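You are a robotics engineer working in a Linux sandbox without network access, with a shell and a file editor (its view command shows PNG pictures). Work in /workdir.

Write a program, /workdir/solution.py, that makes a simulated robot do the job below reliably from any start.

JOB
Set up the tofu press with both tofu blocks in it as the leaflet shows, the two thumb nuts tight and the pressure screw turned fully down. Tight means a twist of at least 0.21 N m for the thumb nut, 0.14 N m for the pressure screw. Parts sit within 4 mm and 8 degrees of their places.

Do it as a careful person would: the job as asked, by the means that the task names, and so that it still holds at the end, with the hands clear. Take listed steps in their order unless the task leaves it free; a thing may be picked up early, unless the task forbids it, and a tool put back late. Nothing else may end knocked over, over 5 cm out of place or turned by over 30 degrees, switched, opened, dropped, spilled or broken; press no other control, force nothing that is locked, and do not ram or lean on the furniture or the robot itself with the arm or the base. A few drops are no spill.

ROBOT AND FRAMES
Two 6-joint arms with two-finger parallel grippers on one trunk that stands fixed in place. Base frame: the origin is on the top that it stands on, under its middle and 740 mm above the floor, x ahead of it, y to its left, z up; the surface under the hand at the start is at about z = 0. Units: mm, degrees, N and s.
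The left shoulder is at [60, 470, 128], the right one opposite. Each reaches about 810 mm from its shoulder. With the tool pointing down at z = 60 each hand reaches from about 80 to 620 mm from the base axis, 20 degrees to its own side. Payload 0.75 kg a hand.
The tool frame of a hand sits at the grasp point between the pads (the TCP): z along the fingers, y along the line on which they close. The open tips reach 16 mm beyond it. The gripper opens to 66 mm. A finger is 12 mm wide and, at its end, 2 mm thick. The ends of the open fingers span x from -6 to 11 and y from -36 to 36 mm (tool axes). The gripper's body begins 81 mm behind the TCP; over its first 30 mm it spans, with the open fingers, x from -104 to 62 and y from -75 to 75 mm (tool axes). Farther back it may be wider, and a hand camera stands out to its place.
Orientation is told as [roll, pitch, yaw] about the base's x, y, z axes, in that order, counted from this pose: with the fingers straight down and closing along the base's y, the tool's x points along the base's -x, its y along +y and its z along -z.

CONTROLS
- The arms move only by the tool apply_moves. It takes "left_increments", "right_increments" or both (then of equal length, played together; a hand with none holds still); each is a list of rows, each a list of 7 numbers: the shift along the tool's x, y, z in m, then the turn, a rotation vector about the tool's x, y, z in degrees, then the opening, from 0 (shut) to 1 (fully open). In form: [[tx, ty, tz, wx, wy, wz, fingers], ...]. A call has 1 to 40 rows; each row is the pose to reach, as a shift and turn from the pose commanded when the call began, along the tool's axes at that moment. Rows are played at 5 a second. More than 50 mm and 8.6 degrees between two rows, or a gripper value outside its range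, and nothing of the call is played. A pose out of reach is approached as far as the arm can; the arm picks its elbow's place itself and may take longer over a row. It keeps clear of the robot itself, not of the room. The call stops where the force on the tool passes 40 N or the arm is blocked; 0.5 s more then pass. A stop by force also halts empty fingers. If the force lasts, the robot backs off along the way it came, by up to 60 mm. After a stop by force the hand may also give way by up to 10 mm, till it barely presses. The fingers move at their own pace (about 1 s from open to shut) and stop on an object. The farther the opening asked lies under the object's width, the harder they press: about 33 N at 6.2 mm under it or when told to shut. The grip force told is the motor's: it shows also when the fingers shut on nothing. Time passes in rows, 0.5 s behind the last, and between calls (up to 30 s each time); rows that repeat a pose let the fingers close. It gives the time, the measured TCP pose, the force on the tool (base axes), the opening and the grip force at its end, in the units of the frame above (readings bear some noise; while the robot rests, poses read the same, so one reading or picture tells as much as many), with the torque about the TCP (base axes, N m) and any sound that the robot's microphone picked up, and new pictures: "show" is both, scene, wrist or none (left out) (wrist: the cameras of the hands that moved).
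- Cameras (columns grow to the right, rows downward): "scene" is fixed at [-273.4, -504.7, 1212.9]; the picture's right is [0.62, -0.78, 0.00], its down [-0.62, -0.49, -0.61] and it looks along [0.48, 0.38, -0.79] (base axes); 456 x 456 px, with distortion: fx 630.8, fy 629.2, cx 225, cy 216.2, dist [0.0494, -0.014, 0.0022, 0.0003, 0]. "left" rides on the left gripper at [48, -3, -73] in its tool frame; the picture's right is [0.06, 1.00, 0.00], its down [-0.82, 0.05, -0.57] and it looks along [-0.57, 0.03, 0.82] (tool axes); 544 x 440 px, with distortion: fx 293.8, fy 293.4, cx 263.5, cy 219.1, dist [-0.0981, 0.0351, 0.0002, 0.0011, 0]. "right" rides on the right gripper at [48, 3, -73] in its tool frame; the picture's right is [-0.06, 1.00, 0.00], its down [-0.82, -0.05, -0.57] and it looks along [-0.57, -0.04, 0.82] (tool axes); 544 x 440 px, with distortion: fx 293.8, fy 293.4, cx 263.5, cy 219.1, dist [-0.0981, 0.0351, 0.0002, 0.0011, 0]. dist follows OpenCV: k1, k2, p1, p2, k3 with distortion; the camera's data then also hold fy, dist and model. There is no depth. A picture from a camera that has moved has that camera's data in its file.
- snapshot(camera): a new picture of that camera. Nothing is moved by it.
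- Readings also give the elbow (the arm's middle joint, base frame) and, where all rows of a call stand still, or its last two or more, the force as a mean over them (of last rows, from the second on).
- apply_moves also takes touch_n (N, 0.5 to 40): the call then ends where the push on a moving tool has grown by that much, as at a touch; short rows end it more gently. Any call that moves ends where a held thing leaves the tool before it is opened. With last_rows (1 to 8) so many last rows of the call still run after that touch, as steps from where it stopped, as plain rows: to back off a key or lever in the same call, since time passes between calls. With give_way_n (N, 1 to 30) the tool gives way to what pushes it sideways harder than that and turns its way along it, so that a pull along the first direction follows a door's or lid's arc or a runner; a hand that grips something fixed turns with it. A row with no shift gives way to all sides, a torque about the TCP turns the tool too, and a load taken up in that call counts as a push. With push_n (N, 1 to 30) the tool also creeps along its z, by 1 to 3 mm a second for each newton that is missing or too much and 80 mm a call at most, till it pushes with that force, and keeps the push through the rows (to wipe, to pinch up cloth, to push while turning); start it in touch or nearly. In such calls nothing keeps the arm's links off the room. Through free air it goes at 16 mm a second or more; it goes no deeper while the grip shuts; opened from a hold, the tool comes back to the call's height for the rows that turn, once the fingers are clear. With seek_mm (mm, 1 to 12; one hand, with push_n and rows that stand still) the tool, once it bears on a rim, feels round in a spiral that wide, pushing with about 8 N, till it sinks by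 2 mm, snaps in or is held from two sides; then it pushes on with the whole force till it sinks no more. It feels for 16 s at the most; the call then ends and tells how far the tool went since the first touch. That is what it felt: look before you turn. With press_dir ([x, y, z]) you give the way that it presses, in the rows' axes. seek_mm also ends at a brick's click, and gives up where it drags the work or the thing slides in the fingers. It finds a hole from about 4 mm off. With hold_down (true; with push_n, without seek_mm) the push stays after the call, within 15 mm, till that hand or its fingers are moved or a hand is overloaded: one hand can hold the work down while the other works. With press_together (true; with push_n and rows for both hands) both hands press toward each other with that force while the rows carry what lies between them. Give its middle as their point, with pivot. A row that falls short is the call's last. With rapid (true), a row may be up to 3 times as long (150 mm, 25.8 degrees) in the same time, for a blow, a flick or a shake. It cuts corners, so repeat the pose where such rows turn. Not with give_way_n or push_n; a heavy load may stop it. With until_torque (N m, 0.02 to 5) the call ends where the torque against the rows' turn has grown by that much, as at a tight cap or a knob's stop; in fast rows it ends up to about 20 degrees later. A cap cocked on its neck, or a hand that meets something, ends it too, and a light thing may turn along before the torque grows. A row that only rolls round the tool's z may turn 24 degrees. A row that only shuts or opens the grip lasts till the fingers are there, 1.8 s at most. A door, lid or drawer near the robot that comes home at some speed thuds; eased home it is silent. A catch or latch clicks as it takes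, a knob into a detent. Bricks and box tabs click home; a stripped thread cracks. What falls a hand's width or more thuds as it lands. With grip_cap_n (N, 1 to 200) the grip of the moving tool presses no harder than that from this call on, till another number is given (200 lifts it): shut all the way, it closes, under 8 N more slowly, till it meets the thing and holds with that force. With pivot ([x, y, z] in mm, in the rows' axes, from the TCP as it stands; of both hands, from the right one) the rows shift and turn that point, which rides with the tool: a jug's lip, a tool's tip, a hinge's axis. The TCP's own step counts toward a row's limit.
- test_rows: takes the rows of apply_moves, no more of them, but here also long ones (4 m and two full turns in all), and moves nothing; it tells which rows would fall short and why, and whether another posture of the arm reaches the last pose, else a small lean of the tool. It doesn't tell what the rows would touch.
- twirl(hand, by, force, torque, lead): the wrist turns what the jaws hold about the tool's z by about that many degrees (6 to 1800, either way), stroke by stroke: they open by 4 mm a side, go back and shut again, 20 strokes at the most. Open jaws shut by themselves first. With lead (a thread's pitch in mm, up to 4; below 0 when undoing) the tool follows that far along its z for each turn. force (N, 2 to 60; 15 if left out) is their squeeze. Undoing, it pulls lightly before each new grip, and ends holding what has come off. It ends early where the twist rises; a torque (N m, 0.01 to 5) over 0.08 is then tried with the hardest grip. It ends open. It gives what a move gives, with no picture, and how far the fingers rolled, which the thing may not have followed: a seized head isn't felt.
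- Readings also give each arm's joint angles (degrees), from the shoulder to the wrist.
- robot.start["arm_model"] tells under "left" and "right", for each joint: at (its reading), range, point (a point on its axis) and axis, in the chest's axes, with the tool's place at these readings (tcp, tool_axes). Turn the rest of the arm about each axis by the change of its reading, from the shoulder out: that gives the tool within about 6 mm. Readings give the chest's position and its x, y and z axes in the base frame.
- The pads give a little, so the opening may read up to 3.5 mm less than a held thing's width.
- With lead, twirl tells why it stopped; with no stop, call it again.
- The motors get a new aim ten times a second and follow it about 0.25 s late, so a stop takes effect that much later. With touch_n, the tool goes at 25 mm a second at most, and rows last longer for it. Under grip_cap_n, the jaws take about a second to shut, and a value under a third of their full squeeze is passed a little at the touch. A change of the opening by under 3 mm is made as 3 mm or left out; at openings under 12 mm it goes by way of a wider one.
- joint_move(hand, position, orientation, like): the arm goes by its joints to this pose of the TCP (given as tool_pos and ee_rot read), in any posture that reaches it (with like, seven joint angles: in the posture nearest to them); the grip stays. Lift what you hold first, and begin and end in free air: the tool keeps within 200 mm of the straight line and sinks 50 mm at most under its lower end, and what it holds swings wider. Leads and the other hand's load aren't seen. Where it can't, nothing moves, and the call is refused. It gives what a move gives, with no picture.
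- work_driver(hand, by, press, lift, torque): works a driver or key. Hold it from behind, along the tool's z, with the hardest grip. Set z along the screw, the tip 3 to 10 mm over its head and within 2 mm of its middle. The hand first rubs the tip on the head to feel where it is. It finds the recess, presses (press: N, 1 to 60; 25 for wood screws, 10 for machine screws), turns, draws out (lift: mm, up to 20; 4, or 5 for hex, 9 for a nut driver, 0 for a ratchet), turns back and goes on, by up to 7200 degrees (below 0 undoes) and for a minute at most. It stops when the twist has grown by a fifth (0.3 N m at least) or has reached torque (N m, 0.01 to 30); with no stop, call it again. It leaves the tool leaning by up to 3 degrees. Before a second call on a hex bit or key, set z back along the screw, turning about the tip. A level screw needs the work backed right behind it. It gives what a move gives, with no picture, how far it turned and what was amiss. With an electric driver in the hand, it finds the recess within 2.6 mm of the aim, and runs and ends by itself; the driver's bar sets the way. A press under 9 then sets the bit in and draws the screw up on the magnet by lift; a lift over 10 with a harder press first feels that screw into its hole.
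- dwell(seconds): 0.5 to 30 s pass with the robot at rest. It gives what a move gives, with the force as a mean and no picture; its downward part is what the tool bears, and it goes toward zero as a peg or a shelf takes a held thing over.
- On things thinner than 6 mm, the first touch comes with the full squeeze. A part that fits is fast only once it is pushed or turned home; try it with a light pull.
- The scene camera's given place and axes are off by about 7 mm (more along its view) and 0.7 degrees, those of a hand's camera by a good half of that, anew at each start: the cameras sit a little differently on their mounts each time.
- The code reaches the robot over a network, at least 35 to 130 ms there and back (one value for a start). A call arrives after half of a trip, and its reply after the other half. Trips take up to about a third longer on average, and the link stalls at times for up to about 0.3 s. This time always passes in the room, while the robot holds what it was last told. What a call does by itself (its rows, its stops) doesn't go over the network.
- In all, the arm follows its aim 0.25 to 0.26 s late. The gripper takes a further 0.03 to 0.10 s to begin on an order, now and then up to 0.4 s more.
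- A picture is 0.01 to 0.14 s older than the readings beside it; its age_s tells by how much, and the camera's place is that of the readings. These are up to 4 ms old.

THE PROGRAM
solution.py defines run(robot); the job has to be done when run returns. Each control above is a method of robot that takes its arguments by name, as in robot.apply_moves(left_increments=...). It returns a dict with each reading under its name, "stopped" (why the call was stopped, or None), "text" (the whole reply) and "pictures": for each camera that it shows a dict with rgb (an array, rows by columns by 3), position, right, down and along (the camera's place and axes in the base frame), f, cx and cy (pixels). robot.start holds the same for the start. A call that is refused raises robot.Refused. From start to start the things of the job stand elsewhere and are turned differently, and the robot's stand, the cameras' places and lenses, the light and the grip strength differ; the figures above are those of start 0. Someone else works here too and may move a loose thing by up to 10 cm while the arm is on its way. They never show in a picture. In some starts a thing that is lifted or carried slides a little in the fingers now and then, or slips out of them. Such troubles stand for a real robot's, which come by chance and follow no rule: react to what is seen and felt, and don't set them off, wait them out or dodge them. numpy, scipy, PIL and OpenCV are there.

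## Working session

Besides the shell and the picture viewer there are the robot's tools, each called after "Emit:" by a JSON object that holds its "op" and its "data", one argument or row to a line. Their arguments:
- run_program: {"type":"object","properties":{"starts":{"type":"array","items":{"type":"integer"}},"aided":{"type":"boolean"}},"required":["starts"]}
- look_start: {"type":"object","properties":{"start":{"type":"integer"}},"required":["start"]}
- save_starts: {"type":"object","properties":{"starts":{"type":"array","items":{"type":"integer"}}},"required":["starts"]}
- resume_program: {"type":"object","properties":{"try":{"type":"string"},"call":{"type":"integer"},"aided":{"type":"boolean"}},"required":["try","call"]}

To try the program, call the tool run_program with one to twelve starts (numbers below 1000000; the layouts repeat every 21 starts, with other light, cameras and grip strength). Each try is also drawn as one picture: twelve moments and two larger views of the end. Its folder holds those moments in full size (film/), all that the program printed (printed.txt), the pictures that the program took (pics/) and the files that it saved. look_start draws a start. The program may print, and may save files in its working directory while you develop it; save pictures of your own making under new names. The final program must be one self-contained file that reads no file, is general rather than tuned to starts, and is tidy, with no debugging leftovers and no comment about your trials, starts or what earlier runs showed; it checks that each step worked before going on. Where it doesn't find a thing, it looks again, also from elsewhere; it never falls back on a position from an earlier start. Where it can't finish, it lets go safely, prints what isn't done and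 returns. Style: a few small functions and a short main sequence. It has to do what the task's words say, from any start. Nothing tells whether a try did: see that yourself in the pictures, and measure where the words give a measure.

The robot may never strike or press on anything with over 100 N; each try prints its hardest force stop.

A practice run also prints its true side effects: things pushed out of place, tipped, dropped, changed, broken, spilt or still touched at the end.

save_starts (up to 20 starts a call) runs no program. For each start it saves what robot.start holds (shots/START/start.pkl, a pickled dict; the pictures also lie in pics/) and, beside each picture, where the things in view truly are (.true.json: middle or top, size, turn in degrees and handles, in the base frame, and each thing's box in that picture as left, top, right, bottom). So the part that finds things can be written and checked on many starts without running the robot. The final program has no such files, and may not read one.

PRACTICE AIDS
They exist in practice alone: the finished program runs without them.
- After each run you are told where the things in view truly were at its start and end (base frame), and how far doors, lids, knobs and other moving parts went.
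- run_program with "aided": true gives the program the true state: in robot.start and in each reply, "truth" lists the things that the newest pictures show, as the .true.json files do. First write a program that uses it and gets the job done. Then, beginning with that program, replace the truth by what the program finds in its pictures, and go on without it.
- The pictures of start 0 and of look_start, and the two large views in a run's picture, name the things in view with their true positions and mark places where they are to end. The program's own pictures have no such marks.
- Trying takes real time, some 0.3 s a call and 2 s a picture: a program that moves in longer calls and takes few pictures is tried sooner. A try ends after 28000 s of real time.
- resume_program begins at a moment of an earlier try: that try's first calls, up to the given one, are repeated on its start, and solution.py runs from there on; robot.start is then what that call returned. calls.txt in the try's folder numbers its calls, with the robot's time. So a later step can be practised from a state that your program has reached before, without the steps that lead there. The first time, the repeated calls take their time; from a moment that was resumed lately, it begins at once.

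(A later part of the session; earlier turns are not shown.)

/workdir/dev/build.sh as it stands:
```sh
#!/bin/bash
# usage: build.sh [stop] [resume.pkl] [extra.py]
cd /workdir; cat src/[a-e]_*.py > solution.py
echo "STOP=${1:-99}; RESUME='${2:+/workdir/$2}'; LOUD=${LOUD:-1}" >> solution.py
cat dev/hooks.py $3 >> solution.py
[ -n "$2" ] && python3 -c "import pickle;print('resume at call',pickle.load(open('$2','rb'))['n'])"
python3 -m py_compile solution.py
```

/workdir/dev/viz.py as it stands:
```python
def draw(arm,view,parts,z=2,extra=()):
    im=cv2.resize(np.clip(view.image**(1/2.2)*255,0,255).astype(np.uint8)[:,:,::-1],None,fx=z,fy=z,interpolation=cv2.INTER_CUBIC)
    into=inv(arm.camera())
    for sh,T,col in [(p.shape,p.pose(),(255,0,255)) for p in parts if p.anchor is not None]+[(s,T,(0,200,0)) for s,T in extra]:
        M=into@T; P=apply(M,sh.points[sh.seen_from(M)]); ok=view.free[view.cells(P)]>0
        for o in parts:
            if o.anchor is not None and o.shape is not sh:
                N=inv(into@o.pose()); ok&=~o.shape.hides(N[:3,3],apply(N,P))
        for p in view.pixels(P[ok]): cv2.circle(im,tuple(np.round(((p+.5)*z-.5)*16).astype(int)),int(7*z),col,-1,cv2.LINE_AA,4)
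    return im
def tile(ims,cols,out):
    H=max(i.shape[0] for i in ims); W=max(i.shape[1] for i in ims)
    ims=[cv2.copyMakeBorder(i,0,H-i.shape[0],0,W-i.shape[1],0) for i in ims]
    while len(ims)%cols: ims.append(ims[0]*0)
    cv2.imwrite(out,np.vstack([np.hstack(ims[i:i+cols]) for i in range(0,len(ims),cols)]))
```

View /workdir/dev/m1.png

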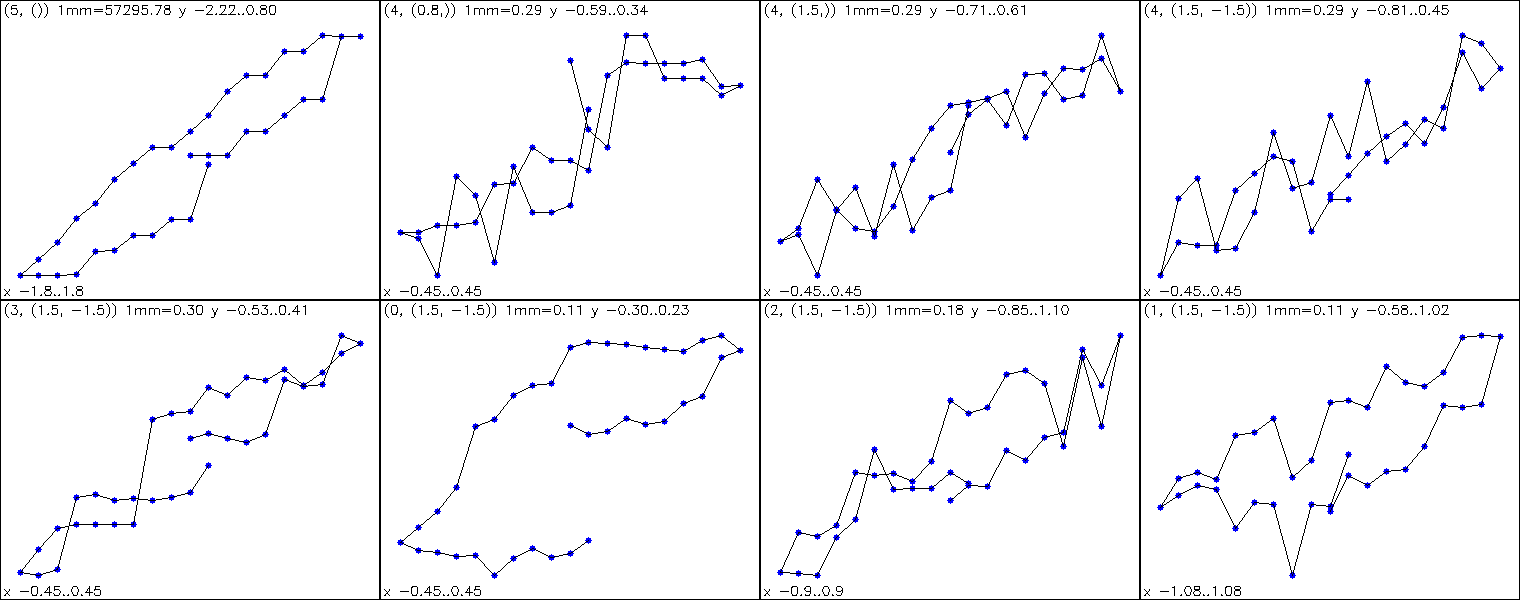

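```bash
cd /workdir; ls; wc -l src/* dev/hooks.py dev/build.sh; cat src/a_geometry.py
```

```text
__pycache__
dev
pics
runs
shots
solution.py
src
start0
  159 src/a_geometry.py
  270 src/b_vision.py
  174 src/c_arm.py
  219 src/d_skills.py
  129 src/e_job.py
   67 dev/hooks.py
    7 dev/build.sh
 1025 total
"""Sets up the tofu press: pan, mold, tofu, plate, bar, washers, nuts, screw.

The wrist cameras match the edges of known shapes; one Kalman filter holds the
poses of the parts together with the errors of the arms. Units: mm, degrees, N.
"""
from functools import lru_cache
from itertools import product

import cv2
import numpy as np
from numpy.linalg import inv, norm
from scipy.spatial.transform import Rotation

RANDOM = np.random.default_rng(1)


# ---------------------------------------------------------------- geometry

def twist(x=0., y=0., z=0., rx=0., ry=0., rz=0.):
    """The pose with this shift and this rotation vector."""
    pose = np.eye(4)
    pose[:3, :3] = cv2.Rodrigues(np.radians([rx, ry, rz], dtype=float))[0]
    pose[:3, 3] = x, y, z
    return pose


def twists(vectors):
    poses = np.tile(np.eye(4), (len(vectors), 1, 1))
    poses[:, :3, :3] = Rotation.from_rotvec(vectors[:, 3:], degrees=True).as_matrix()
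    poses[:, :3, 3] = vectors[:, :3]
    return poses


def between(a, b):
    """Shift and rotation vector that lead from pose a to pose b, in a's axes."""
    step = inv(a) @ b
    return np.r_[step[:3, 3], Rotation.from_matrix(step[:3, :3]).as_rotvec(degrees=True)]


def apply(pose, points):
    return points @ pose[..., :3, :3].swapaxes(-1, -2) + (
        pose[:3, 3] if pose.ndim == 2 else pose[:, None, :3, 3])


def unit(vectors):
    return vectors / np.maximum(norm(vectors, axis=-1, keepdims=True), 1e-9)


def heading(vector):
    return np.degrees(np.arctan2(vector[1], vector[0]))


def tilt(pose):
    return np.degrees(np.arccos(min(pose[2, 2], 1.)))


def rect(length, width, x=0., y=0.):
    return np.array([[-1, -1], [1, -1], [1, 1], [-1, 1]]) * [length / 2, width / 2] + [x, y]


def ring(diameter, x=0., corners=20):
    angles = np.arange(corners) * 2 * np.pi / corners
    return np.c_[np.cos(angles), np.sin(angles)] * diameter / 2 + [x, 0]


def walls(length, width, thick, low, high):
    ends = [rect(thick, width, x=s * (length - thick) / 2) for s in (1, -1)]
    sides = [rect(length - 2 * thick, thick, y=s * (width - thick) / 2) for s in (1, -1)]
    return [(outline, low, high) for outline in ends + sides]


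class Shape:
    """A body of upright prisms (outline, bottom, top) with rims of holes (outline, height)."""

    def __init__(self, prisms, rims=(), colour=None, rests=(np.eye(4),)):
        up, edges, self.solids = np.array([0, 0, 1.]), [], []
        for outline, low, high in prisms:
            ahead = np.roll(outline, -1, 0)
            sides = unit(np.cross(np.c_[ahead - outline, np.zeros(len(outline))], up))
            self.solids.append(np.r_[np.c_[sides, (sides[:, :2] * outline).sum(1)],
                                     [[0, 0, 1, high], [0, 0, -1, -low]]])
            for a, b, side, last in zip(outline, ahead, sides, np.roll(sides, 1, 0)):
                edges += [([*a, high], [*b, high], side, up), ([*a, low], [*b, low], side, -up),
                          ([*a, low], [*a, high], side, last)]
        plain = len(edges)
        for outline, height in rims:
            edges += [([*a, height], [*b, height], up, up)
                      for a, b in zip(outline, np.roll(outline, -1, 0))]
        starts, ends, first, second = map(np.array, zip(*edges))
        counts = np.ceil(norm(ends - starts, axis=1) / 4).astype(int)
        edge = np.repeat(np.arange(len(edges)), counts)
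        along = np.concatenate([(np.arange(n) + .5) / n for n in counts])
        points = starts[edge] + (ends - starts)[edge] * along[:, None]
        touched = sum((points @ s[:, :3].T - s[:, 3]).max(1) < .05 for s in self.solids)
        keep = (touched < 2) | (edge >= plain)
        self.points, edge = points[keep], edge[keep]
        self.tangents, self.faces = unit(ends - starts)[edge], (first[edge], second[edge])
        self.creased = ((first * second).sum(1)[edge] < .6) | (edge >= plain)
        self.radius = norm(self.points[:, :2], axis=1).max()
        outline, _, high = prisms[0]
        spots = np.r_[outline, (outline + np.roll(outline, 1, 0)) / 2][::len(outline) // 4]
        self.spots = np.c_[np.r_[.55 * spots, .8 * spots], np.full(2 * len(spots), high)]
        self.colour, self.rests = colour, rests

    def hides(self, eye, points):
        hidden = np.zeros(len(points), bool)
        for solid in self.solids:
            slope = (points - eye) @ solid[:, :3].T
            cut = (solid[:, 3] - .15 - solid[:, :3] @ eye) / np.where(slope == 0, 1e-9, slope)
            hidden |= (np.where(slope < 0, cut, 0).max(1, initial=0)
                       < np.where(slope >= 0, cut, 1).min(1, initial=1))
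        return hidden

    def distance(self, points):
        return min((points @ solid[:, :3].T - solid[:, 3]).max(1).min() for solid in self.solids)

    def seen_from(self, pose):
        """Indices of the edge points that a camera sees of the body at this pose in it."""
        eye = inv(pose)[:3, 3]
        a, b = (((eye - self.points) * face).sum(1) > 0 for face in self.faces)
        index = np.flatnonzero((a != b) | (a & b & self.creased))
        return index[~self.hides(eye, self.points[index])]


# ---------------------------------------------------------------- the parts

POST, SHOULDER, STUD_TOP, BED = 92., 110., 141., 18.
PAN_FLOOR, MOLD_FLOOR = 2., 6.
LOOSE = (twist(z=3.5),)

# A colour is the mean and the spread of log green, log red/green and log blue/green.
BASE = Shape(
    [(rect(230, 130), 0, BED)]
    + [part for s in (1, -1) for part in (
        (ring(15, s * POST), BED, SHOULDER), (ring(8, s * POST, 14), SHOULDER, STUD_TOP - 1),
        (rect(69, 5, y=s * 45.5), BED, BED + 9), (rect(5, 43, x=s * 67.5), BED, BED + 9))],
    colour=[[4.84, .01, -.03], [.2, .05, .06]])
PAN = Shape([(rect(123, 79), 0, PAN_FLOOR)] + walls(127, 83, 2, 0, 20),
            colour=[[5.44, .02, -.04], [.25, .04, .05]], rests=LOOSE)
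MOLD = Shape(
    [(rect(105, 61), 0, MOLD_FLOOR)] + walls(114, 70, 4.5, 0, 22) + walls(114, 70, 4.5, 22, 62)[:2]
    + [(rect(length, 4.5, x, s * 32.75), 22, 62)
       for s in (1, -1) for x, length in ((0, 28), (45.25, 14.5), (-45.25, 14.5))],
    colour=[[4.94, -.2, -.23], [.3, .07, .1]], rests=LOOSE)
TOFU = Shape([(rect(49, 55), 0, 40)], colour=[[5.5, .03, -.1], [.15, .04, .06]], rests=LOOSE)
PLATE = Shape([(rect(102, 58), 0, 9), (ring(25.5), 9, 30)],
              colour=[[5.22, .17, -.31], [.25, .04, .07]], rests=LOOSE)
BAR = Shape([(rect(216, 32), 0, 16)],
            [(ring(9.4, POST), 16), (ring(9.4, -POST), 16), (ring(20.3), 16), (ring(13.2), 16)],
            colour=[[4.76, .23, -.28], [.25, .08, .13]], rests=LOOSE)
WASHER = Shape([(ring(24), 0, 4)], [(ring(8.8), 4)],
               colour=[[5.4, .03, -.07], [.25, .04, .06]], rests=(twist(z=13),))
NUT = Shape([(ring(30), 0, 16)], [(ring(8.7), 16)],
            colour=[[5., .21, -.9], [.35, .11, .35]], rests=LOOSE)
SCREW = Shape([(ring(39), -7.5, 7.5), (ring(16), -14.5, -7.5), (ring(9.5), -49, -14.5)],
              colour=[[4.03, .09, -.16], [.35, .09, .11]], rests=(twist(z=22, ry=82),))
HOLDER = Shape([(rect(48, 48), 0, 26)], [(ring(14), 26)],
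               colour=[[4.9, .26, -.58], [.3, .07, .13]], rests=(twist(z=4),))
```

```bash
cd /workdir; cat src/b_vision.py
```

```text
# ---------------------------------------------------------------- pictures

TIP = 16.6
FINGER = np.array([[13.8, 16, -15.4], [7.4, 1.9, 16.6], [7.4, 0, 16.6],
                   [-2.4, -.1, 16.6], [-17.8, 4.2, -25.4]])


class View:
    """One picture of a wrist camera; poses are counted in the camera's axes."""

    def __init__(self, picture):
        self.image = (picture['rgb'].astype(np.float32) / 255) ** 2.2
        self.logs = np.log(cv2.GaussianBlur(picture['rgb'].astype(np.float32), (0, 0), .8) + 12)
        self.focal = np.array([picture['f'], picture.get('fy', picture['f'])])
        self.centre = np.array([picture['cx'], picture['cy']])
        self.lens = picture['dist']
        self.free = np.pad(np.ones(np.subtract(self.image.shape[:2], 8), np.uint8), 4)
        self.edge_maps = lru_cache(None)(self.edge_maps)

    def pixels(self, points):
        depth = np.maximum(points[..., 2], 1e-3)
        x, y = points[..., 0] / depth, points[..., 1] / depth
        r = np.minimum(x * x + y * y, 4)
        k1, k2, p1, p2, k3 = self.lens
        scale = 1 + r * (k1 + r * (k2 + r * k3)) + 2 * (p1 * y + p2 * x)
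        return np.stack([x * scale + p2 * r, y * scale + p1 * r], -1) * self.focal + self.centre

    def cells(self, points):
        pixels = np.clip(self.pixels(points) + .5, 0, np.subtract(self.free.shape[::-1], 1))
        return pixels[..., 1].astype(int), pixels[..., 0].astype(int)

    def mask_fingers(self, mount, opening):
        corners = np.r_[[FINGER[0] + [0, 45, 0]], FINGER, [1.6 * FINGER[4] - .6 * FINGER[3]]]
        outline = np.concatenate([np.linspace(a, b, 6) for a, b in zip(corners, corners[1:])])
        for side in (1, -1):
            pixels = self.pixels(apply(inv(mount), (outline + [0, opening / 2, 0]) * [1, side, 1]))
            pixels = np.r_[pixels, [[pixels[-1, 0], 2000], [pixels[0, 0], 2000]]].astype(np.int32)
            cv2.fillPoly(self.free, [pixels], 0)
            cv2.polylines(self.free, [pixels], True, 0, 7)

    def edge_maps(self, reach):
        """For eight directions, how surely such an edge runs within reach of each pixel."""
        if reach:
            disc = cv2.getStructuringElement(cv2.MORPH_ELLIPSE, (2 * reach + 1,) * 2)
            return np.array([cv2.dilate(one, disc) for one in self.edge_maps(0)])
        mean = self.logs.mean(2, keepdims=True)
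        vivid = mean + 2.5 * (self.logs - mean)
        gx, gy = (cv2.Sobel(vivid, -1, *order, scale=1 / 8) for order in ((1, 0), (0, 1)))
        doubled = ((gy + 1j * gx) ** 2).mean(2).conj()
        size = abs(doubled)
        sure = size / (size + .025 ** 2) * self.free
        return np.array([sure * np.maximum(np.cos(np.angle(doubled) - k * np.pi / 4), 0) ** 2
                         for k in range(8)], np.float32)

    def likeness(self, shape, poses):
        """How well the picture has the shape's colour at each of these poses, 0 to 1."""
        cells = self.cells(apply(poses, shape.spots))
        red, green, blue = np.moveaxis(self.logs[cells], -1, 0)
        off = (np.stack([green, red - green, blue - green], -1) - shape.colour[0]) / shape.colour[1]
        free = self.free[cells]
        return (free / (1 + (off ** 2).sum(-1) / 6)).sum(1) / (.8 * free.sum(1) + .2 * free.shape[1])

    def rate(self, shape, poses, reach, samples=150):
        """How well edges and colour fit the shape at each of these poses, 0 to 1."""
        index = shape.seen_from(poses[len(poses) // 2])
        index = index[np.linspace(0, len(index) - 1, min(samples, len(index))).astype(int)]
        points = apply(poses, shape.points[index])
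        ahead = shape.tangents[index] @ poses[:, :3, :3].swapaxes(1, 2)
        way = ahead[..., :2] * points[..., 2:] - points[..., :2] * ahead[..., 2:]
        bins = np.rint(np.arctan2(way[..., 1], way[..., 0]) * 8 / np.pi).astype(int) % 8
        cells = self.cells(points)
        free = self.free[cells]
        edges = (self.edge_maps(reach)[(bins, *cells)] * free).sum(1)
        return .7 * edges / (.8 * free.sum(1) + .2 * len(index)) + .3 * self.likeness(shape, poses)

    def polish(self, shape, pose, spread):
        """The best rating and pose near this pose; spread is a covariance of the search."""
        root = np.linalg.cholesky(spread + 1e-6 * np.eye(6)).T
        blur = np.sqrt(np.trace(spread[:3, :3])) * self.focal[0] / norm(pose[:3, 3]) / 3
        for scale in (1, .5, .25, .15, .08):
            steps = RANDOM.normal(size=(301, 6)) @ root * scale
            steps[150] = 0
            poses = pose @ twists(steps)
            ratings = self.rate(shape, poses, int(min(blur * scale, 6)))
            pose = poses[ratings.argmax()]
        return self.rate(shape, pose[None], 1)[0], pose

    def edge_offsets(self, pixels, normals, reach):
        """Distance along each normal to the nearest clear edge, and that edge's contrast."""
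        steps = np.arange(-reach - 1, reach + 1.01, .5)
        line = pixels[:, None] + steps[:, None] * normals[:, None]
        profile = sum(cv2.remap(self.image, np.float32(line + k * normals[:, None, ::-1] * [1, -1]),
                                None, cv2.INTER_CUBIC, borderMode=cv2.BORDER_REPLICATE)
                      for k in (-1, 0, 1))
        slope = norm(profile[:, 2:] - profile[:, :-2], axis=2)
        before, peak, after, steps = slope[:, :-2], slope[:, 1:-1], slope[:, 2:], steps[2:-2]
        contrast = peak / (norm(profile[:, 2:-2], axis=2) + .1) * ((peak >= before) & (peak > after))
        best = (np.sqrt(contrast) * np.exp(-(steps / reach) ** 2)).argmax(1)
        before, peak, after, contrast = (a[np.arange(len(best)), best]
                                         for a in (before, peak, after, contrast))
        fine = (before - after) / np.minimum(before - 2 * peak + after, -1e-9)
        return steps[best] + np.clip(fine, -1, 1) / 4, contrast

    def fit(self, points, tangents, pose, expected, spread, reaches=(4, 3, 2, 2)):
        """Draws edge points onto the picture's edges, starting at pose.

        Gives the pose, the edges' information matrix and gradient there, and the share that fits.
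        """
        stiffness = inv(spread)
        for reach in reaches:
            pixels = self.pixels(apply(pose, points))
            normals = unit(self.pixels(apply(pose, points + .1 * tangents)) - pixels)[:, ::-1] * [1, -1]
            offsets, contrast = self.edge_offsets(pixels, normals, reach)
            moved = self.pixels(apply(pose @ twists(.01 * np.eye(6)), points))
            slopes = ((moved - pixels) * normals).sum(-1).T / .01
            clear = np.minimum(contrast / .08, 1) ** 2
            step, pull = np.zeros(6), stiffness @ between(pose, expected)
            for width in np.linspace(reach / 2, reach / 5, 5):
                weights = clear / (1 + ((offsets - slopes @ step) / width) ** 2)
                weighted = slopes.T * weights / .35 ** 2 / (1 + weights.sum() / 25)
                step = np.linalg.solve(weighted @ slopes + stiffness, weighted @ offsets + pull)
            pose, offsets = pose @ twist(*step), offsets - slopes @ step
        return pose, weighted @ slopes, weighted @ offsets, np.mean(clear * (abs(offsets) < 1))

    def find_mount(self, given, opening):
        """The camera's true place on the hand, from the outline of the open fingers."""
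        pieces = [(np.linspace(.92 * FINGER[a] + .08 * FINGER[b], FINGER[b], 10), FINGER[b] - FINGER[a])
                  for a, b in ((1, 0), (3, 4))]
        pieces.append((np.linspace(FINGER[2], FINGER[3], 7)[1:-1], FINGER[3] - FINGER[2]))
        points = np.concatenate([line for line, _ in pieces]) + [0, opening / 2, 0]
        tangents = unit(np.concatenate([0 * line + way for line, way in pieces]))
        points, tangents = (np.r_[a, a * [1, -1, 1]] for a in (points, tangents))
        shifts = np.array(list(product(range(-10, 11), range(-10, 11), range(-20, 21, 2))))
        placed = apply(inv(given), points) + shifts[:, None]
        outward = np.cross(placed.mean(0), tangents @ given[:3, :3])
        outward *= np.repeat([1, -1, -1, -1, 1, 1], [10, 10, 5] * 2)[:, None]
        inner, outer = (self.logs.mean(2)[self.cells(placed + s * .8 * unit(outward))] for s in (-1, 1))
        best = shifts[abs(np.clip(outer - inner, -.5, .5).sum(1)).argmax()]
        spread = np.diag(np.repeat([5., .2], 3) ** 2)
        return inv(self.fit(points, tangents, twist(*best) @ inv(given), inv(given), spread, (6, 3, 2))[0])


# ---------------------------------------------------------------- what is known

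HELD = (2.5, .5, 2.5, 2, 4, 2)
LYING = {None: (4, 4, 1.5, .3, .3, 5), BASE: (4, 4, .2, .1, .1, 4), SCREW: (3, 3, 2.5, 7, 7, 7)}


class Belief:
    """A Kalman filter over the small errors of the arms and of the parts' poses."""

    def __init__(self):
        self.mean, self.spread, self.parts = np.zeros(0), np.zeros((0, 0)), []

    def add(self, sigmas):
        index = len(self.mean) + np.arange(len(sigmas))
        self.mean, self.spread = np.pad(self.mean, (0, len(index))), np.pad(self.spread, (0, len(index)))
        self.forget(index, sigmas)
        return index

    def forget(self, index, sigmas, keep=0.):
        self.mean[index] *= keep
        self.spread[index] *= keep
        self.spread[:, index] *= keep
        self.spread[index, index] += (1 - keep ** 2) * np.square(sigmas)

    def slopes(self, function, mean, index):
        """A pose as a function of the errors, and its Jacobian."""
        pose, jacobian = function(mean), np.zeros((6, len(mean)))
        for k in index:
            jacobian[:, k] = between(pose, function(mean + .01 * (np.arange(len(mean)) == k))) / .01
        return pose, jacobian

    def update(self, function, index, measured, information, gradient):
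        mean = self.mean
        for _ in range(3):
            pose, jacobian = self.slopes(function, mean, index)
            gain = self.spread @ jacobian.T @ inv(np.eye(6) + information @ jacobian @ self.spread @ jacobian.T)
            off = between(measured, pose) + jacobian @ (self.mean - mean)
            mean = self.mean + gain @ (gradient - information @ off)
        spread = self.spread - gain @ information @ jacobian @ self.spread
        self.mean, self.spread = mean, (spread + spread.T) / 2


class Part:
    """A thing of the job, lying somewhere or held by an arm."""

    def __init__(self, belief, name, shape):
        self.belief, self.name, self.shape = belief, name, shape
        self.index, self.anchor, self.holder = belief.add(np.ones(6)), None, None
        belief.parts.append(self)

    def put(self, anchor, sigmas=None, holder=None):
        """Takes anchor as the pose, in the holder's tool frame or else in the base frame."""
        self.anchor, self.holder = anchor, holder
        self.pivot = twist(z=TIP - 4) if holder else twist(*anchor[:3, 3])
        self.slack = np.array(HELD if holder else LYING.get(self.shape, LYING[None]), float)
        self.belief.forget(self.index, self.slack if sigmas is None else sigmas)

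    def local(self, mean=None):
        errors = (self.belief.mean if mean is None else mean)[self.index]
        return self.pivot @ twist(*errors) @ inv(self.pivot) @ self.anchor

    def pose(self, mean=None):
        return self.holder.tcp(mean) @ self.local(mean) if self.holder else self.local(mean)


def observe(arm, view, part):
    """Corrects the belief by the part's edges; false if the part isn't about where it was."""
    belief, shape, index = arm.belief, part.shape, np.r_[arm.index, part.index]

    def relative(mean):
        return inv(arm.camera(mean)) @ part.pose(mean)

    expected, jacobian = belief.slopes(relative, belief.mean, index)
    spread = jacobian @ belief.spread @ jacobian.T + 1e-4 * np.eye(6)
    slack = 4 * jacobian[:, part.index] * part.slack ** 2 @ jacobian[:, part.index].T
    rating, pose = view.polish(shape, expected, 2 * spread)
    wider, shifted = view.polish(shape, expected, 2 * spread + slack)
    moved = wider > rating + .06
    if moved:
        rating, pose, spread = wider, shifted, spread + slack
    seen = shape.seen_from(pose)
    points = apply(pose, shape.points[seen])
    shown = view.free[view.cells(points)] > 0
    for other in belief.parts:
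        if other.anchor is not None and other is not part:
            into = inv(other.pose()) @ part.pose() @ inv(pose)
            shown &= ~other.shape.hides(into[:3, 3], apply(into, points))
    if shown.sum() < 10:
        return False
    seen = seen[shown]
    pose, information, gradient, share = view.fit(shape.points[seen], shape.tangents[seen],
                                                  pose, expected, spread)
    part.quality = (moved, rating, wider, view.likeness(shape, pose[None])[0], share, len(seen))
    if share < .5 or rating < .5:
        return False
    belief.spread[part.index, part.index] += 4 * moved * part.slack ** 2
    belief.update(relative, index, pose, information, gradient)
    return True


def search(arm, view, shape, middle, size, allowed):
    """The best rating and pose of a resting shape within size of middle, where allowed."""
    into = inv(arm.camera())
    step = max(2.5, shape.radius / 9)
    grid = np.array(list(product(np.arange(-size, size, step), repeat=2))) + middle[:2]
    near = into @ twists(np.c_[grid, np.zeros((len(grid), 4))]) @ shape.rests[0]
    grid = grid[allowed(grid) & (view.likeness(shape, near) > .22)]
    turns = {WASHER: [0], NUT: [0], SCREW: range(0, 360, 12)}.get(shape, range(0, 180, 6))
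    reach = int(step * view.focal[0] / norm(apply(into, np.r_[middle[:2], 0])) * .6 + .5)
    seeds = []
    for rest, turn in product(shape.rests, turns):
        poses = np.tile(twist(rz=turn) @ rest, (len(grid), 1, 1))
        poses[:, :2, 3] += grid
        poses = into @ poses
        poses = poses[view.likeness(shape, poses) > .3]
        if len(poses):
            ratings = view.rate(shape, poses, min(reach, 8), 50)
            seeds += [(ratings[k], poses[k]) for k in np.argsort(-ratings)[:200 // len(turns)]]
    picks = []
    for _, pose in sorted(seeds, key=lambda seed: -seed[0]):
        if all(norm(between(pose, other)) > 4 * step for other in picks) and len(picks) < 8:
            picks.append(pose)
    spread = np.diag(np.square(LYING.get(shape, LYING[None]))) * (step / 5) ** 2
    rating, pose = max((view.polish(shape, pose, spread) for pose in picks),
                       key=lambda found: found[0], default=(0, np.eye(4)))
    return rating, inv(into) @ pose
```

```bash
cd /workdir; cat src/c_arm.py src/d_skills.py
```

```text
# ---------------------------------------------------------------- the arms

DOWN = twist(ry=180)
LINKS = np.array([[0, 0, 0], [0, 0, 0], [59.55, 0, 300], [0, 0, 200], [0, 0, 100], [0, 0, 104.7]])
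AXES = np.eye(3)[[2, 1, 1, 2, 1, 2]]
WRIST, FULL = 199.75, 66.
MASSES = ((1, [10, 0, 200], .8), (2, [0, 0, 130], .32), (3, [0, 0, 60], .41),
          (4, [0, 0, 40], .12), (5, [-22, 0, 10], .65))
LIMITS = np.array([[-170, -100, 8, -165, 12, -168], [170, 66, 172, 165, 122, 168]])
GIVE = np.array([.49, .16, .25, .5, .3, 1.])
FRICTION = np.array([.22, .58, .34, .06, .06, .27])
STILL = np.array([.015, .02, .025, .05, .04, .08])
STRAY = np.array([.8, .8, 1., .15, .15, .15])


class Failed(Exception):
    """A step didn't work out."""


def pose_of(position, axes):
    pose = np.eye(4)
    pose[:3, :3], pose[:3, 3] = Rotation.from_matrix(axes).as_matrix(), position
    return pose


class Arm:
    """One arm: its kinematics with the errors learnt so far, its motion and its camera."""

    def __init__(self, robot, side, belief):
        self.robot, self.side, self.belief = robot, side, belief
        self.shoulder = np.array([60., 470. if side == 'left' else -470., 128.])
        self.bias = belief.add([.5, .6, .7, 1.5, 1.5, 3, 1, 1, 2])
        self.stray = belief.add(STRAY)
        self.seat = belief.add([.3, .15, .3, .25, .25, .25])
        self.index = np.r_[self.bias, self.stray, self.seat]
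        self.read(robot.start)
        picture = robot.start['pictures'][side]
        self.given = inv(self.chain(self.joints)[-1]) @ self.place_of(picture)
        self.mount = View(picture).find_mount(self.given, self.opening)
        self.looked, self.ways, self.held = self.tcp(), np.zeros(6), None
        self.command, self.grip = self.lead(self.joints), FULL

    @staticmethod
    def place_of(picture):
        return pose_of(picture['position'], np.c_[picture['right'], picture['down'], picture['along']])

    def chain(self, joints):
        frames = [twist(*self.shoulder)]
        for link, axis, angle in zip(LINKS, AXES, joints):
            frames.append(frames[-1] @ twist(*link, *axis * angle))
        return frames[1:] + [frames[-1] @ twist(z=WRIST - LINKS[5, 2])]

    def solve(self, pose):
        """Joint angles of a pose of the tool."""
        wrist = pose[:3, 3] - WRIST * pose[:3, 2] - self.shoulder
        span, upper, lower = norm(wrist), norm(LINKS[2]), 300.
        slope = np.arccos(wrist[2] / span)
        lift, drop = (np.arccos(np.clip((a * a + span * span - b * b) / (2 * a * span), -1, 1))
                      for a, b in ((upper, lower), (lower, upper)))
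        waist, shoulder = np.arctan2(wrist[1], wrist[0]), slope - lift - np.arcsin(LINKS[2, 0] / upper)
        forearm = Rotation.from_euler('ZY', [waist, slope + drop])
        rolls = (forearm.inv() * Rotation.from_matrix(pose[:3, :3])).as_euler('ZYZ')
        return np.degrees([waist, shoulder, slope + drop - shoulder, *rolls])

    def tcp(self, mean=None):
        """Where the tool truly is."""
        mean = self.belief.mean if mean is None else mean
        pose = self.chain(self.joints + mean[self.bias[:6]])[-1]
        pose[:3, :3] = twist(*mean[self.stray])[:3, :3] @ pose[:3, :3]
        pose[:3, 3] += mean[self.bias[6:]] + mean[self.stray[:3]]
        return pose

    def camera(self, mean=None):
        mean = self.belief.mean if mean is None else mean
        return self.tcp(mean) @ twist(z=TIP) @ twist(*mean[self.seat]) @ twist(z=-TIP) @ self.mount

    def read(self, reply):
        axes = Rotation.from_euler('xyz', reply[self.side + '_ee_rot'], degrees=True).as_matrix()
        self.joints = self.solve(pose_of(reply[self.side + '_tool_pos'], axes @ DOWN[:3, :3]))
        self.opening = reply[self.side + '_opening']

    def look(self):
        picture = self.robot.snapshot(camera=self.side)['pictures'][self.side]
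        self.joints = self.solve(self.place_of(picture) @ inv(self.given))
        way = norm(between(self.looked, self.tcp()))
        self.belief.forget(self.stray, STRAY, .98 * np.exp(-way / 500))
        self.looked = self.tcp()
        view = View(picture)
        view.mask_fingers(self.mount, self.opening)
        return view

    def aim(self, goal):
        """The joint readings at which the tool is truly at goal."""
        mean, goal = self.belief.mean, goal.copy()
        goal[:3, 3] -= mean[self.bias[6:]] + mean[self.stray[:3]]
        goal[:3, :3] = twist(*mean[self.stray])[:3, :3].T @ goal[:3, :3]
        return self.solve(goal) - mean[self.bias[:6]]

    def reaches(self, goal, span=592):
        joints = self.aim(goal)
        return (norm(goal[:3, 3] - WRIST * goal[:3, 2] - self.shoulder) < span
                and (LIMITS[0] < joints).all() and (joints < LIMITS[1]).all())

    def lead(self, joints, push=0.):
        """The command that holds these joint angles against weight and friction, pressing down by push."""
        frames, torque = self.chain(joints), np.zeros(6)
        loads = [(k, apply(frames[k], np.array(at, float)), 9.81 * mass) for k, at, mass in MASSES]
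        for last, point, weight in loads + [(5, frames[-1][:3, 3], -push)]:
            for k, frame in enumerate(frames[:last + 1]):
                torque[k] += np.cross(point - frame[:3, 3], [0, 0, weight / 1000]) @ frame[:3, :3] @ AXES[k]
        return joints + GIVE * torque + FRICTION * self.ways

    def line(self, start, end, step):
        """Joint angles along a straight line of the tool that starts and ends gently."""
        a, b = self.chain(start)[-1], self.chain(end)[-1]
        turns = [self.chain(start + (end - start) * s)[-1] for s in np.linspace(0, 1, 7)]
        turn = max(norm(between(one, two)[3:]) for one, two in zip(turns, turns[1:])) * 6
        rows = int(1 + 1.5 * max(norm(between(a, b)[:3]) / step, turn / 7))
        path = []
        for s in np.linspace(0, 1, rows + 1)[1:]:
            s = s * s * (3 - 2 * s)
            pose = self.chain(start + (end - start) * s)[-1]
            pose[:3, 3] = a[:3, 3] + (b - a)[:3, 3] * s
            path.append(self.solve(pose))
        return path

    def note(self, reply):
        self.read(reply)
        if reply['stopped']:
            self.command = self.lead(self.joints)
        return reply

    def play(self, commands, **options):
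        for first in range(0, len(commands), 40):
            origin, rows = self.chain(self.command)[-1], commands[first:first + 40]
            steps = [between(origin, self.chain(row)[-1]) / [1000, 1000, 1000, 1, 1, 1] for row in rows]
            self.command = rows[-1]
            reply = self.note(self.robot.apply_moves(**{self.side + '_increments': [
                [*map(float, step), float(self.grip / FULL)] for step in steps]}, **options))
            if reply['stopped'] and not options:
                raise Failed(f'the {self.side} arm was stopped: {reply["stopped"]}')
        return reply

    def move(self, *goals, step=40., free=True, push=0., extra=0.):
        """Moves through the goals; free says that the tool touches nothing as it starts."""
        if free:
            self.command = self.lead(self.joints)
        path, commands = [self.joints], []
        for goal in goals:
            path += self.line(path[-1], self.aim(goal), step)
        last = self.joints
        for joints in path[1:]:
            moves = abs(joints - last) > STILL
            self.ways, last = np.where(moves, np.sign(joints - last), self.ways), np.where(moves, joints, last)
            commands.append(self.lead(last, push) + extra)
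        return self.play(commands + commands[-1:])

    def settle(self, goal, within=.4, depth=1.5):
        """Homes in on goal; the last millimetres go by the wrist, whose joints stick least."""
        for _ in range(10):
            x, y, z, *lean, roll = between(self.tcp(), goal)
            if abs(z) > depth or np.hypot(x, y) > 2.5 or norm(lean) > .8:
                self.move(goal, step=20)
            elif np.hypot(x, y) > within or abs(roll) > max(within, .3):
                swing = twist(0, 0, -WRIST, *np.degrees([-y, x]) / WRIST, roll) @ twist(z=WRIST)
                self.move(self.tcp() @ swing)
            else:
                return

    def fingers(self, opening, **options):
        self.grip = float(np.clip(opening, 0, FULL))
        return self.play([self.command] * 2, **options)


# ---------------------------------------------------------------- getting about and looking

def hand_points(opening):
    """Points on the fingers and on the hand's body, in the tool frame."""
    sections = np.array([[-2.4, 7.4, 2.5, TIP], [-14, 14, 16, -15], [-22, 18, 28, -50]])
    cuts = np.concatenate([np.linspace(a, b, 6) for a, b in zip(sections, sections[1:])])
    fingers = [[x, side * (opening / 2 + y), z] for *xs, thick, z in cuts
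               for x in (*xs, np.mean(xs)) for y in (0, thick) for side in (1, -1)]
    body = [*product(np.linspace(-104, 62, 12), (-22, 0, 22), (-81, -115)),
            *product((-30, 0, 30), np.linspace(-75, 75, 11), (-81, -115)),
            *product((-40, 40), (-40, 40), (-150, -200, -250))]
    return np.array(fingers + body)


def clearance(arm, tool, opening, skip=()):
    """Room between the hand at this pose, with what it holds, and all that is known."""
    points = apply(tool, hand_points(opening))
    room = [np.hypot(points[:, 0], points[:, 1]).min() - 20, points[-150:, 2].min() - 15]
    if arm.held:
        points = np.r_[points, apply(tool @ arm.held.local(), arm.held.shape.points)]
    for part in arm.belief.parts:
        if part.anchor is not None and part.holder is None and part not in skip:
            room.append(part.shape.distance(apply(inv(part.pose()), points)))
    return min(room)


def raised(pose, height):
    return twist(z=max(height - pose[2, 3], 0)) @ pose


def travel(arm, goal, lowest=110.):
    """Goes to goal, passing over whatever stands in between."""
    start, step = arm.tcp(), 25. if arm.held else 45.
    if norm((goal - start)[:2, 3]) < 30 and norm(between(start, goal)[3:]) < 20:
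        return arm.move(goal, step=step)
    for height in np.arange(lowest, 280, 20):
        up, over = raised(start, height), raised(goal, height)
        path = arm.line(arm.aim(up), arm.aim(over), 45)
        if all(clearance(arm, arm.chain(joints)[-1], arm.opening) > 16 for joints in path[1:-1]):
            break
    arm.move(up, over, goal, step=step)


def viewpoint(arm, spot, height, roll=0.):
    """A pose from which the camera sees the spot, leaning no more than the reach demands."""
    way = heading(np.subtract(spot, arm.shoulder[:2]))
    for lean in range(0, 61, 6):
        pose = (twist(*spot, rz=way) @ twist(ry=-lean) @ twist(z=height, rz=roll)
                @ DOWN @ twist(x=.17 * height))
        if arm.reaches(pose, 560):
            break
    return pose


def see(arm, *parts):
    """Takes a picture; tells for each part if it is about where it was thought to be."""
    view = arm.look()
    return [part.anchor is not None and observe(arm, view, part) for part in parts]


def spot(arm, view, part, middle, least):
    """Searches a picture for a part whose place isn't known."""
    def allowed(grid):
        free = norm(grid, axis=1) > 70
        for other in arm.belief.parts:
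            if other.anchor is not None and other.holder is None:
                free &= norm(grid - other.pose()[:2, 3], axis=1) > 20
        return free

    rating, pose = search(arm, view, part.shape, np.array(middle), 260, allowed)
    if rating > least:
        part.put(pose)
        if not observe(arm, view, part):
            part.anchor = None


def survey(arm, parts, places):
    """Looks from one place after another until all parts are found."""
    for least, roll, height in ((.72, 0, 260), (.68, 60, 200), (.62, -60, 230)):
        for middle in places:
            if all(part.anchor is not None for part in parts):
                return
            travel(arm, viewpoint(arm, middle, height, roll), 200)
            view = arm.look()
            for part in sorted(parts, key=lambda part: part.anchor is None):
                if part.anchor is None:
                    spot(arm, view, part, middle, least)
                else:
                    observe(arm, view, part)


def locate(arm, parts, places):
    survey(arm, parts, places)
    if parts[0].anchor is None:
        raise Failed(f'the {parts[0].name} is nowhere to be seen')


def park(arm):
    travel(arm, twist(260, .9 * arm.shoulder[1], 260) @ DOWN, 200)


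# ---------------------------------------------------------------- taking and placing

def from_above(depth, x=0., sides=(0,), turns=(0, 180)):
    """Grasps with the fingertips at this height of the part."""
    return [twist(rz=turn) @ twist(x, side, depth + TIP) @ DOWN for turn in turns for side in sides]


ROUND = range(0, 360, 15)
# For each shape: the grasps, the width between the pads, the opening around it, the squeeze.
GRASPS = {
    PAN: (from_above(10.5, -25, (40.5, -40.5)), 2, 18, 200),
    MOLD: (from_above(48, 0, (32.75, -32.75)), 4.5, 20, 200),
    TOFU: (from_above(29), 55, 66, 4.5),
    PLATE: (from_above(16, 2, turns=(90, 270)), 25.5, 40, 200),
    BAR: (from_above(7), 32, 45, 200),
    WASHER: (from_above(-1.5, 2, turns=(-12, 0, 12, 168, 180, 192)), 24, 36, 200),
    NUT: (from_above(7.5, 1, turns=ROUND), 30, 42, 200),
    SCREW: (from_above(-5.5, 1, turns=ROUND), 39, 52, 200)}


def best_of(arm, options, tool_of, opening, skip, penalty=lambda option: 0):
    """The option whose tool pose has room around it and needs little rolling of the wrist."""
    def merit(option):
        tool = tool_of(option)
        joints, outreach = arm.aim(tool), apply(tool, hand_points(opening))[:, 0].max()
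        return (min(clearance(arm, tool, opening, skip), 8) - abs(joints[5]) / 90
                - abs(joints[3]) / 90 - max(outreach - 520, 0) / 30 - penalty(option))

    options = [option for option in options if arm.reaches(tool_of(option), 600)]
    if not options:
        raise Failed(f'the {arm.side} arm has no way to reach there')
    return max(options, key=merit)


def take(arm, part, grasps=None):
    usual, width, opening, squeeze = GRASPS[part.shape]
    grasp = best_of(arm, grasps or usual, lambda grasp: part.pose() @ grasp, opening, [part])
    others = [other for other in arm.belief.parts if other is not part and other.anchor is not None
              and norm((other.pose() - part.pose())[:2, 3]) < 110]
    arm.grip = FULL
    for back in (60, 24):
        travel(arm, part.pose() @ grasp @ twist(z=-back))
        if not see(arm, part, *others)[0]:
            part.anchor = None
            raise Failed(f'the {part.name} is no longer there')
    goal = part.pose() @ grasp
    arm.grip = opening
    arm.settle(goal @ twist(z=-18), 1, 3)
    arm.settle(goal, .8)
    if norm(between(arm.tcp(), goal)[:3]) > 4:
        raise Failed(f'the fingers could not get round the {part.name}')
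    arm.fingers(0, grip_cap_n=squeeze)
    arm.fingers(0)
    if not -6 < arm.opening - width < 3:
        raise Failed(f'the fingers shut to {arm.opening:.0f} mm on the {part.name}')
    x, _, z, _, pitch, _ = between(arm.tcp(), goal)
    part.put(twist(x, 0, z, ry=pitch) @ inv(grasp), (.5, .3, .4, 1.5, 2, 1), arm)
    arm.held = part
    arm.move(twist(z=40) @ arm.tcp(), step=15)
    check_held(arm)


def check_held(arm, *others):
    if not see(arm, *others, arm.held)[-1]:
        raise Failed(f'the {arm.held.name} is not seen in the fingers')


def release(arm):
    part, arm.held = arm.held, None
    part.put(part.pose())
    arm.fingers(GRASPS[part.shape][2])
    arm.fingers(arm.grip)


def insert(arm, targets, seats, entry, final):
    """Lowers the held part to final above its seat; at entry above it, it meets the rim."""
    part = arm.held

    def goal(height, chosen=None):
        return twist(z=height) @ targets[-1].pose() @ (seat if chosen is None else chosen) @ inv(part.local())

    def height():
        return (arm.tcp() - goal(0))[2, 3]

    seat = best_of(arm, seats, lambda seat: goal(entry + 10, seat), arm.opening, [])
    for above in (30, 8):
        travel(arm, goal(entry + above))
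        check_held(arm, *targets)
    for attempt in range(4):
        arm.settle(goal(entry + 3.5), .3)
        start = arm.tcp()
        arm.move(twist(z=-9) @ start, step=3)
        print('entered', round(height() - entry, 1), (arm.tcp() - goal(0))[:2, 3])
        if height() < entry - 2:
            break
        arm.move(goal(entry + 8), free=False)
        check_held(arm, *targets)
    else:
        raise Failed(f'the {part.name} does not go in')
    arm.move(twist(z=final - height()) @ arm.tcp(), step=6, free=False)
    print('lowered', round(height() - final, 1), (arm.tcp() - goal(0))[:2, 3])
    return seat


def confirm(arm, part, targets, seat):
    """Backs off and looks whether the part sits on its seat."""
    arm.move(twist(z=45) @ arm.tcp(), step=20, free=False)
    part.put(targets[-1].pose() @ seat, (2, 2, 1.5, 1, 1, 2))
    arm.fingers(FULL)
    seen = see(arm, *targets, part)[-1]
    off = between(targets[-1].pose() @ seat, part.pose())
    print(part.name, 'off', off)
    if not seen:
        part.anchor = None
    if not seen or norm(off[:3]) > 3.5 or norm(off[3:5]) > 3:
        raise Failed(f'the {part.name} does not sit right')
```

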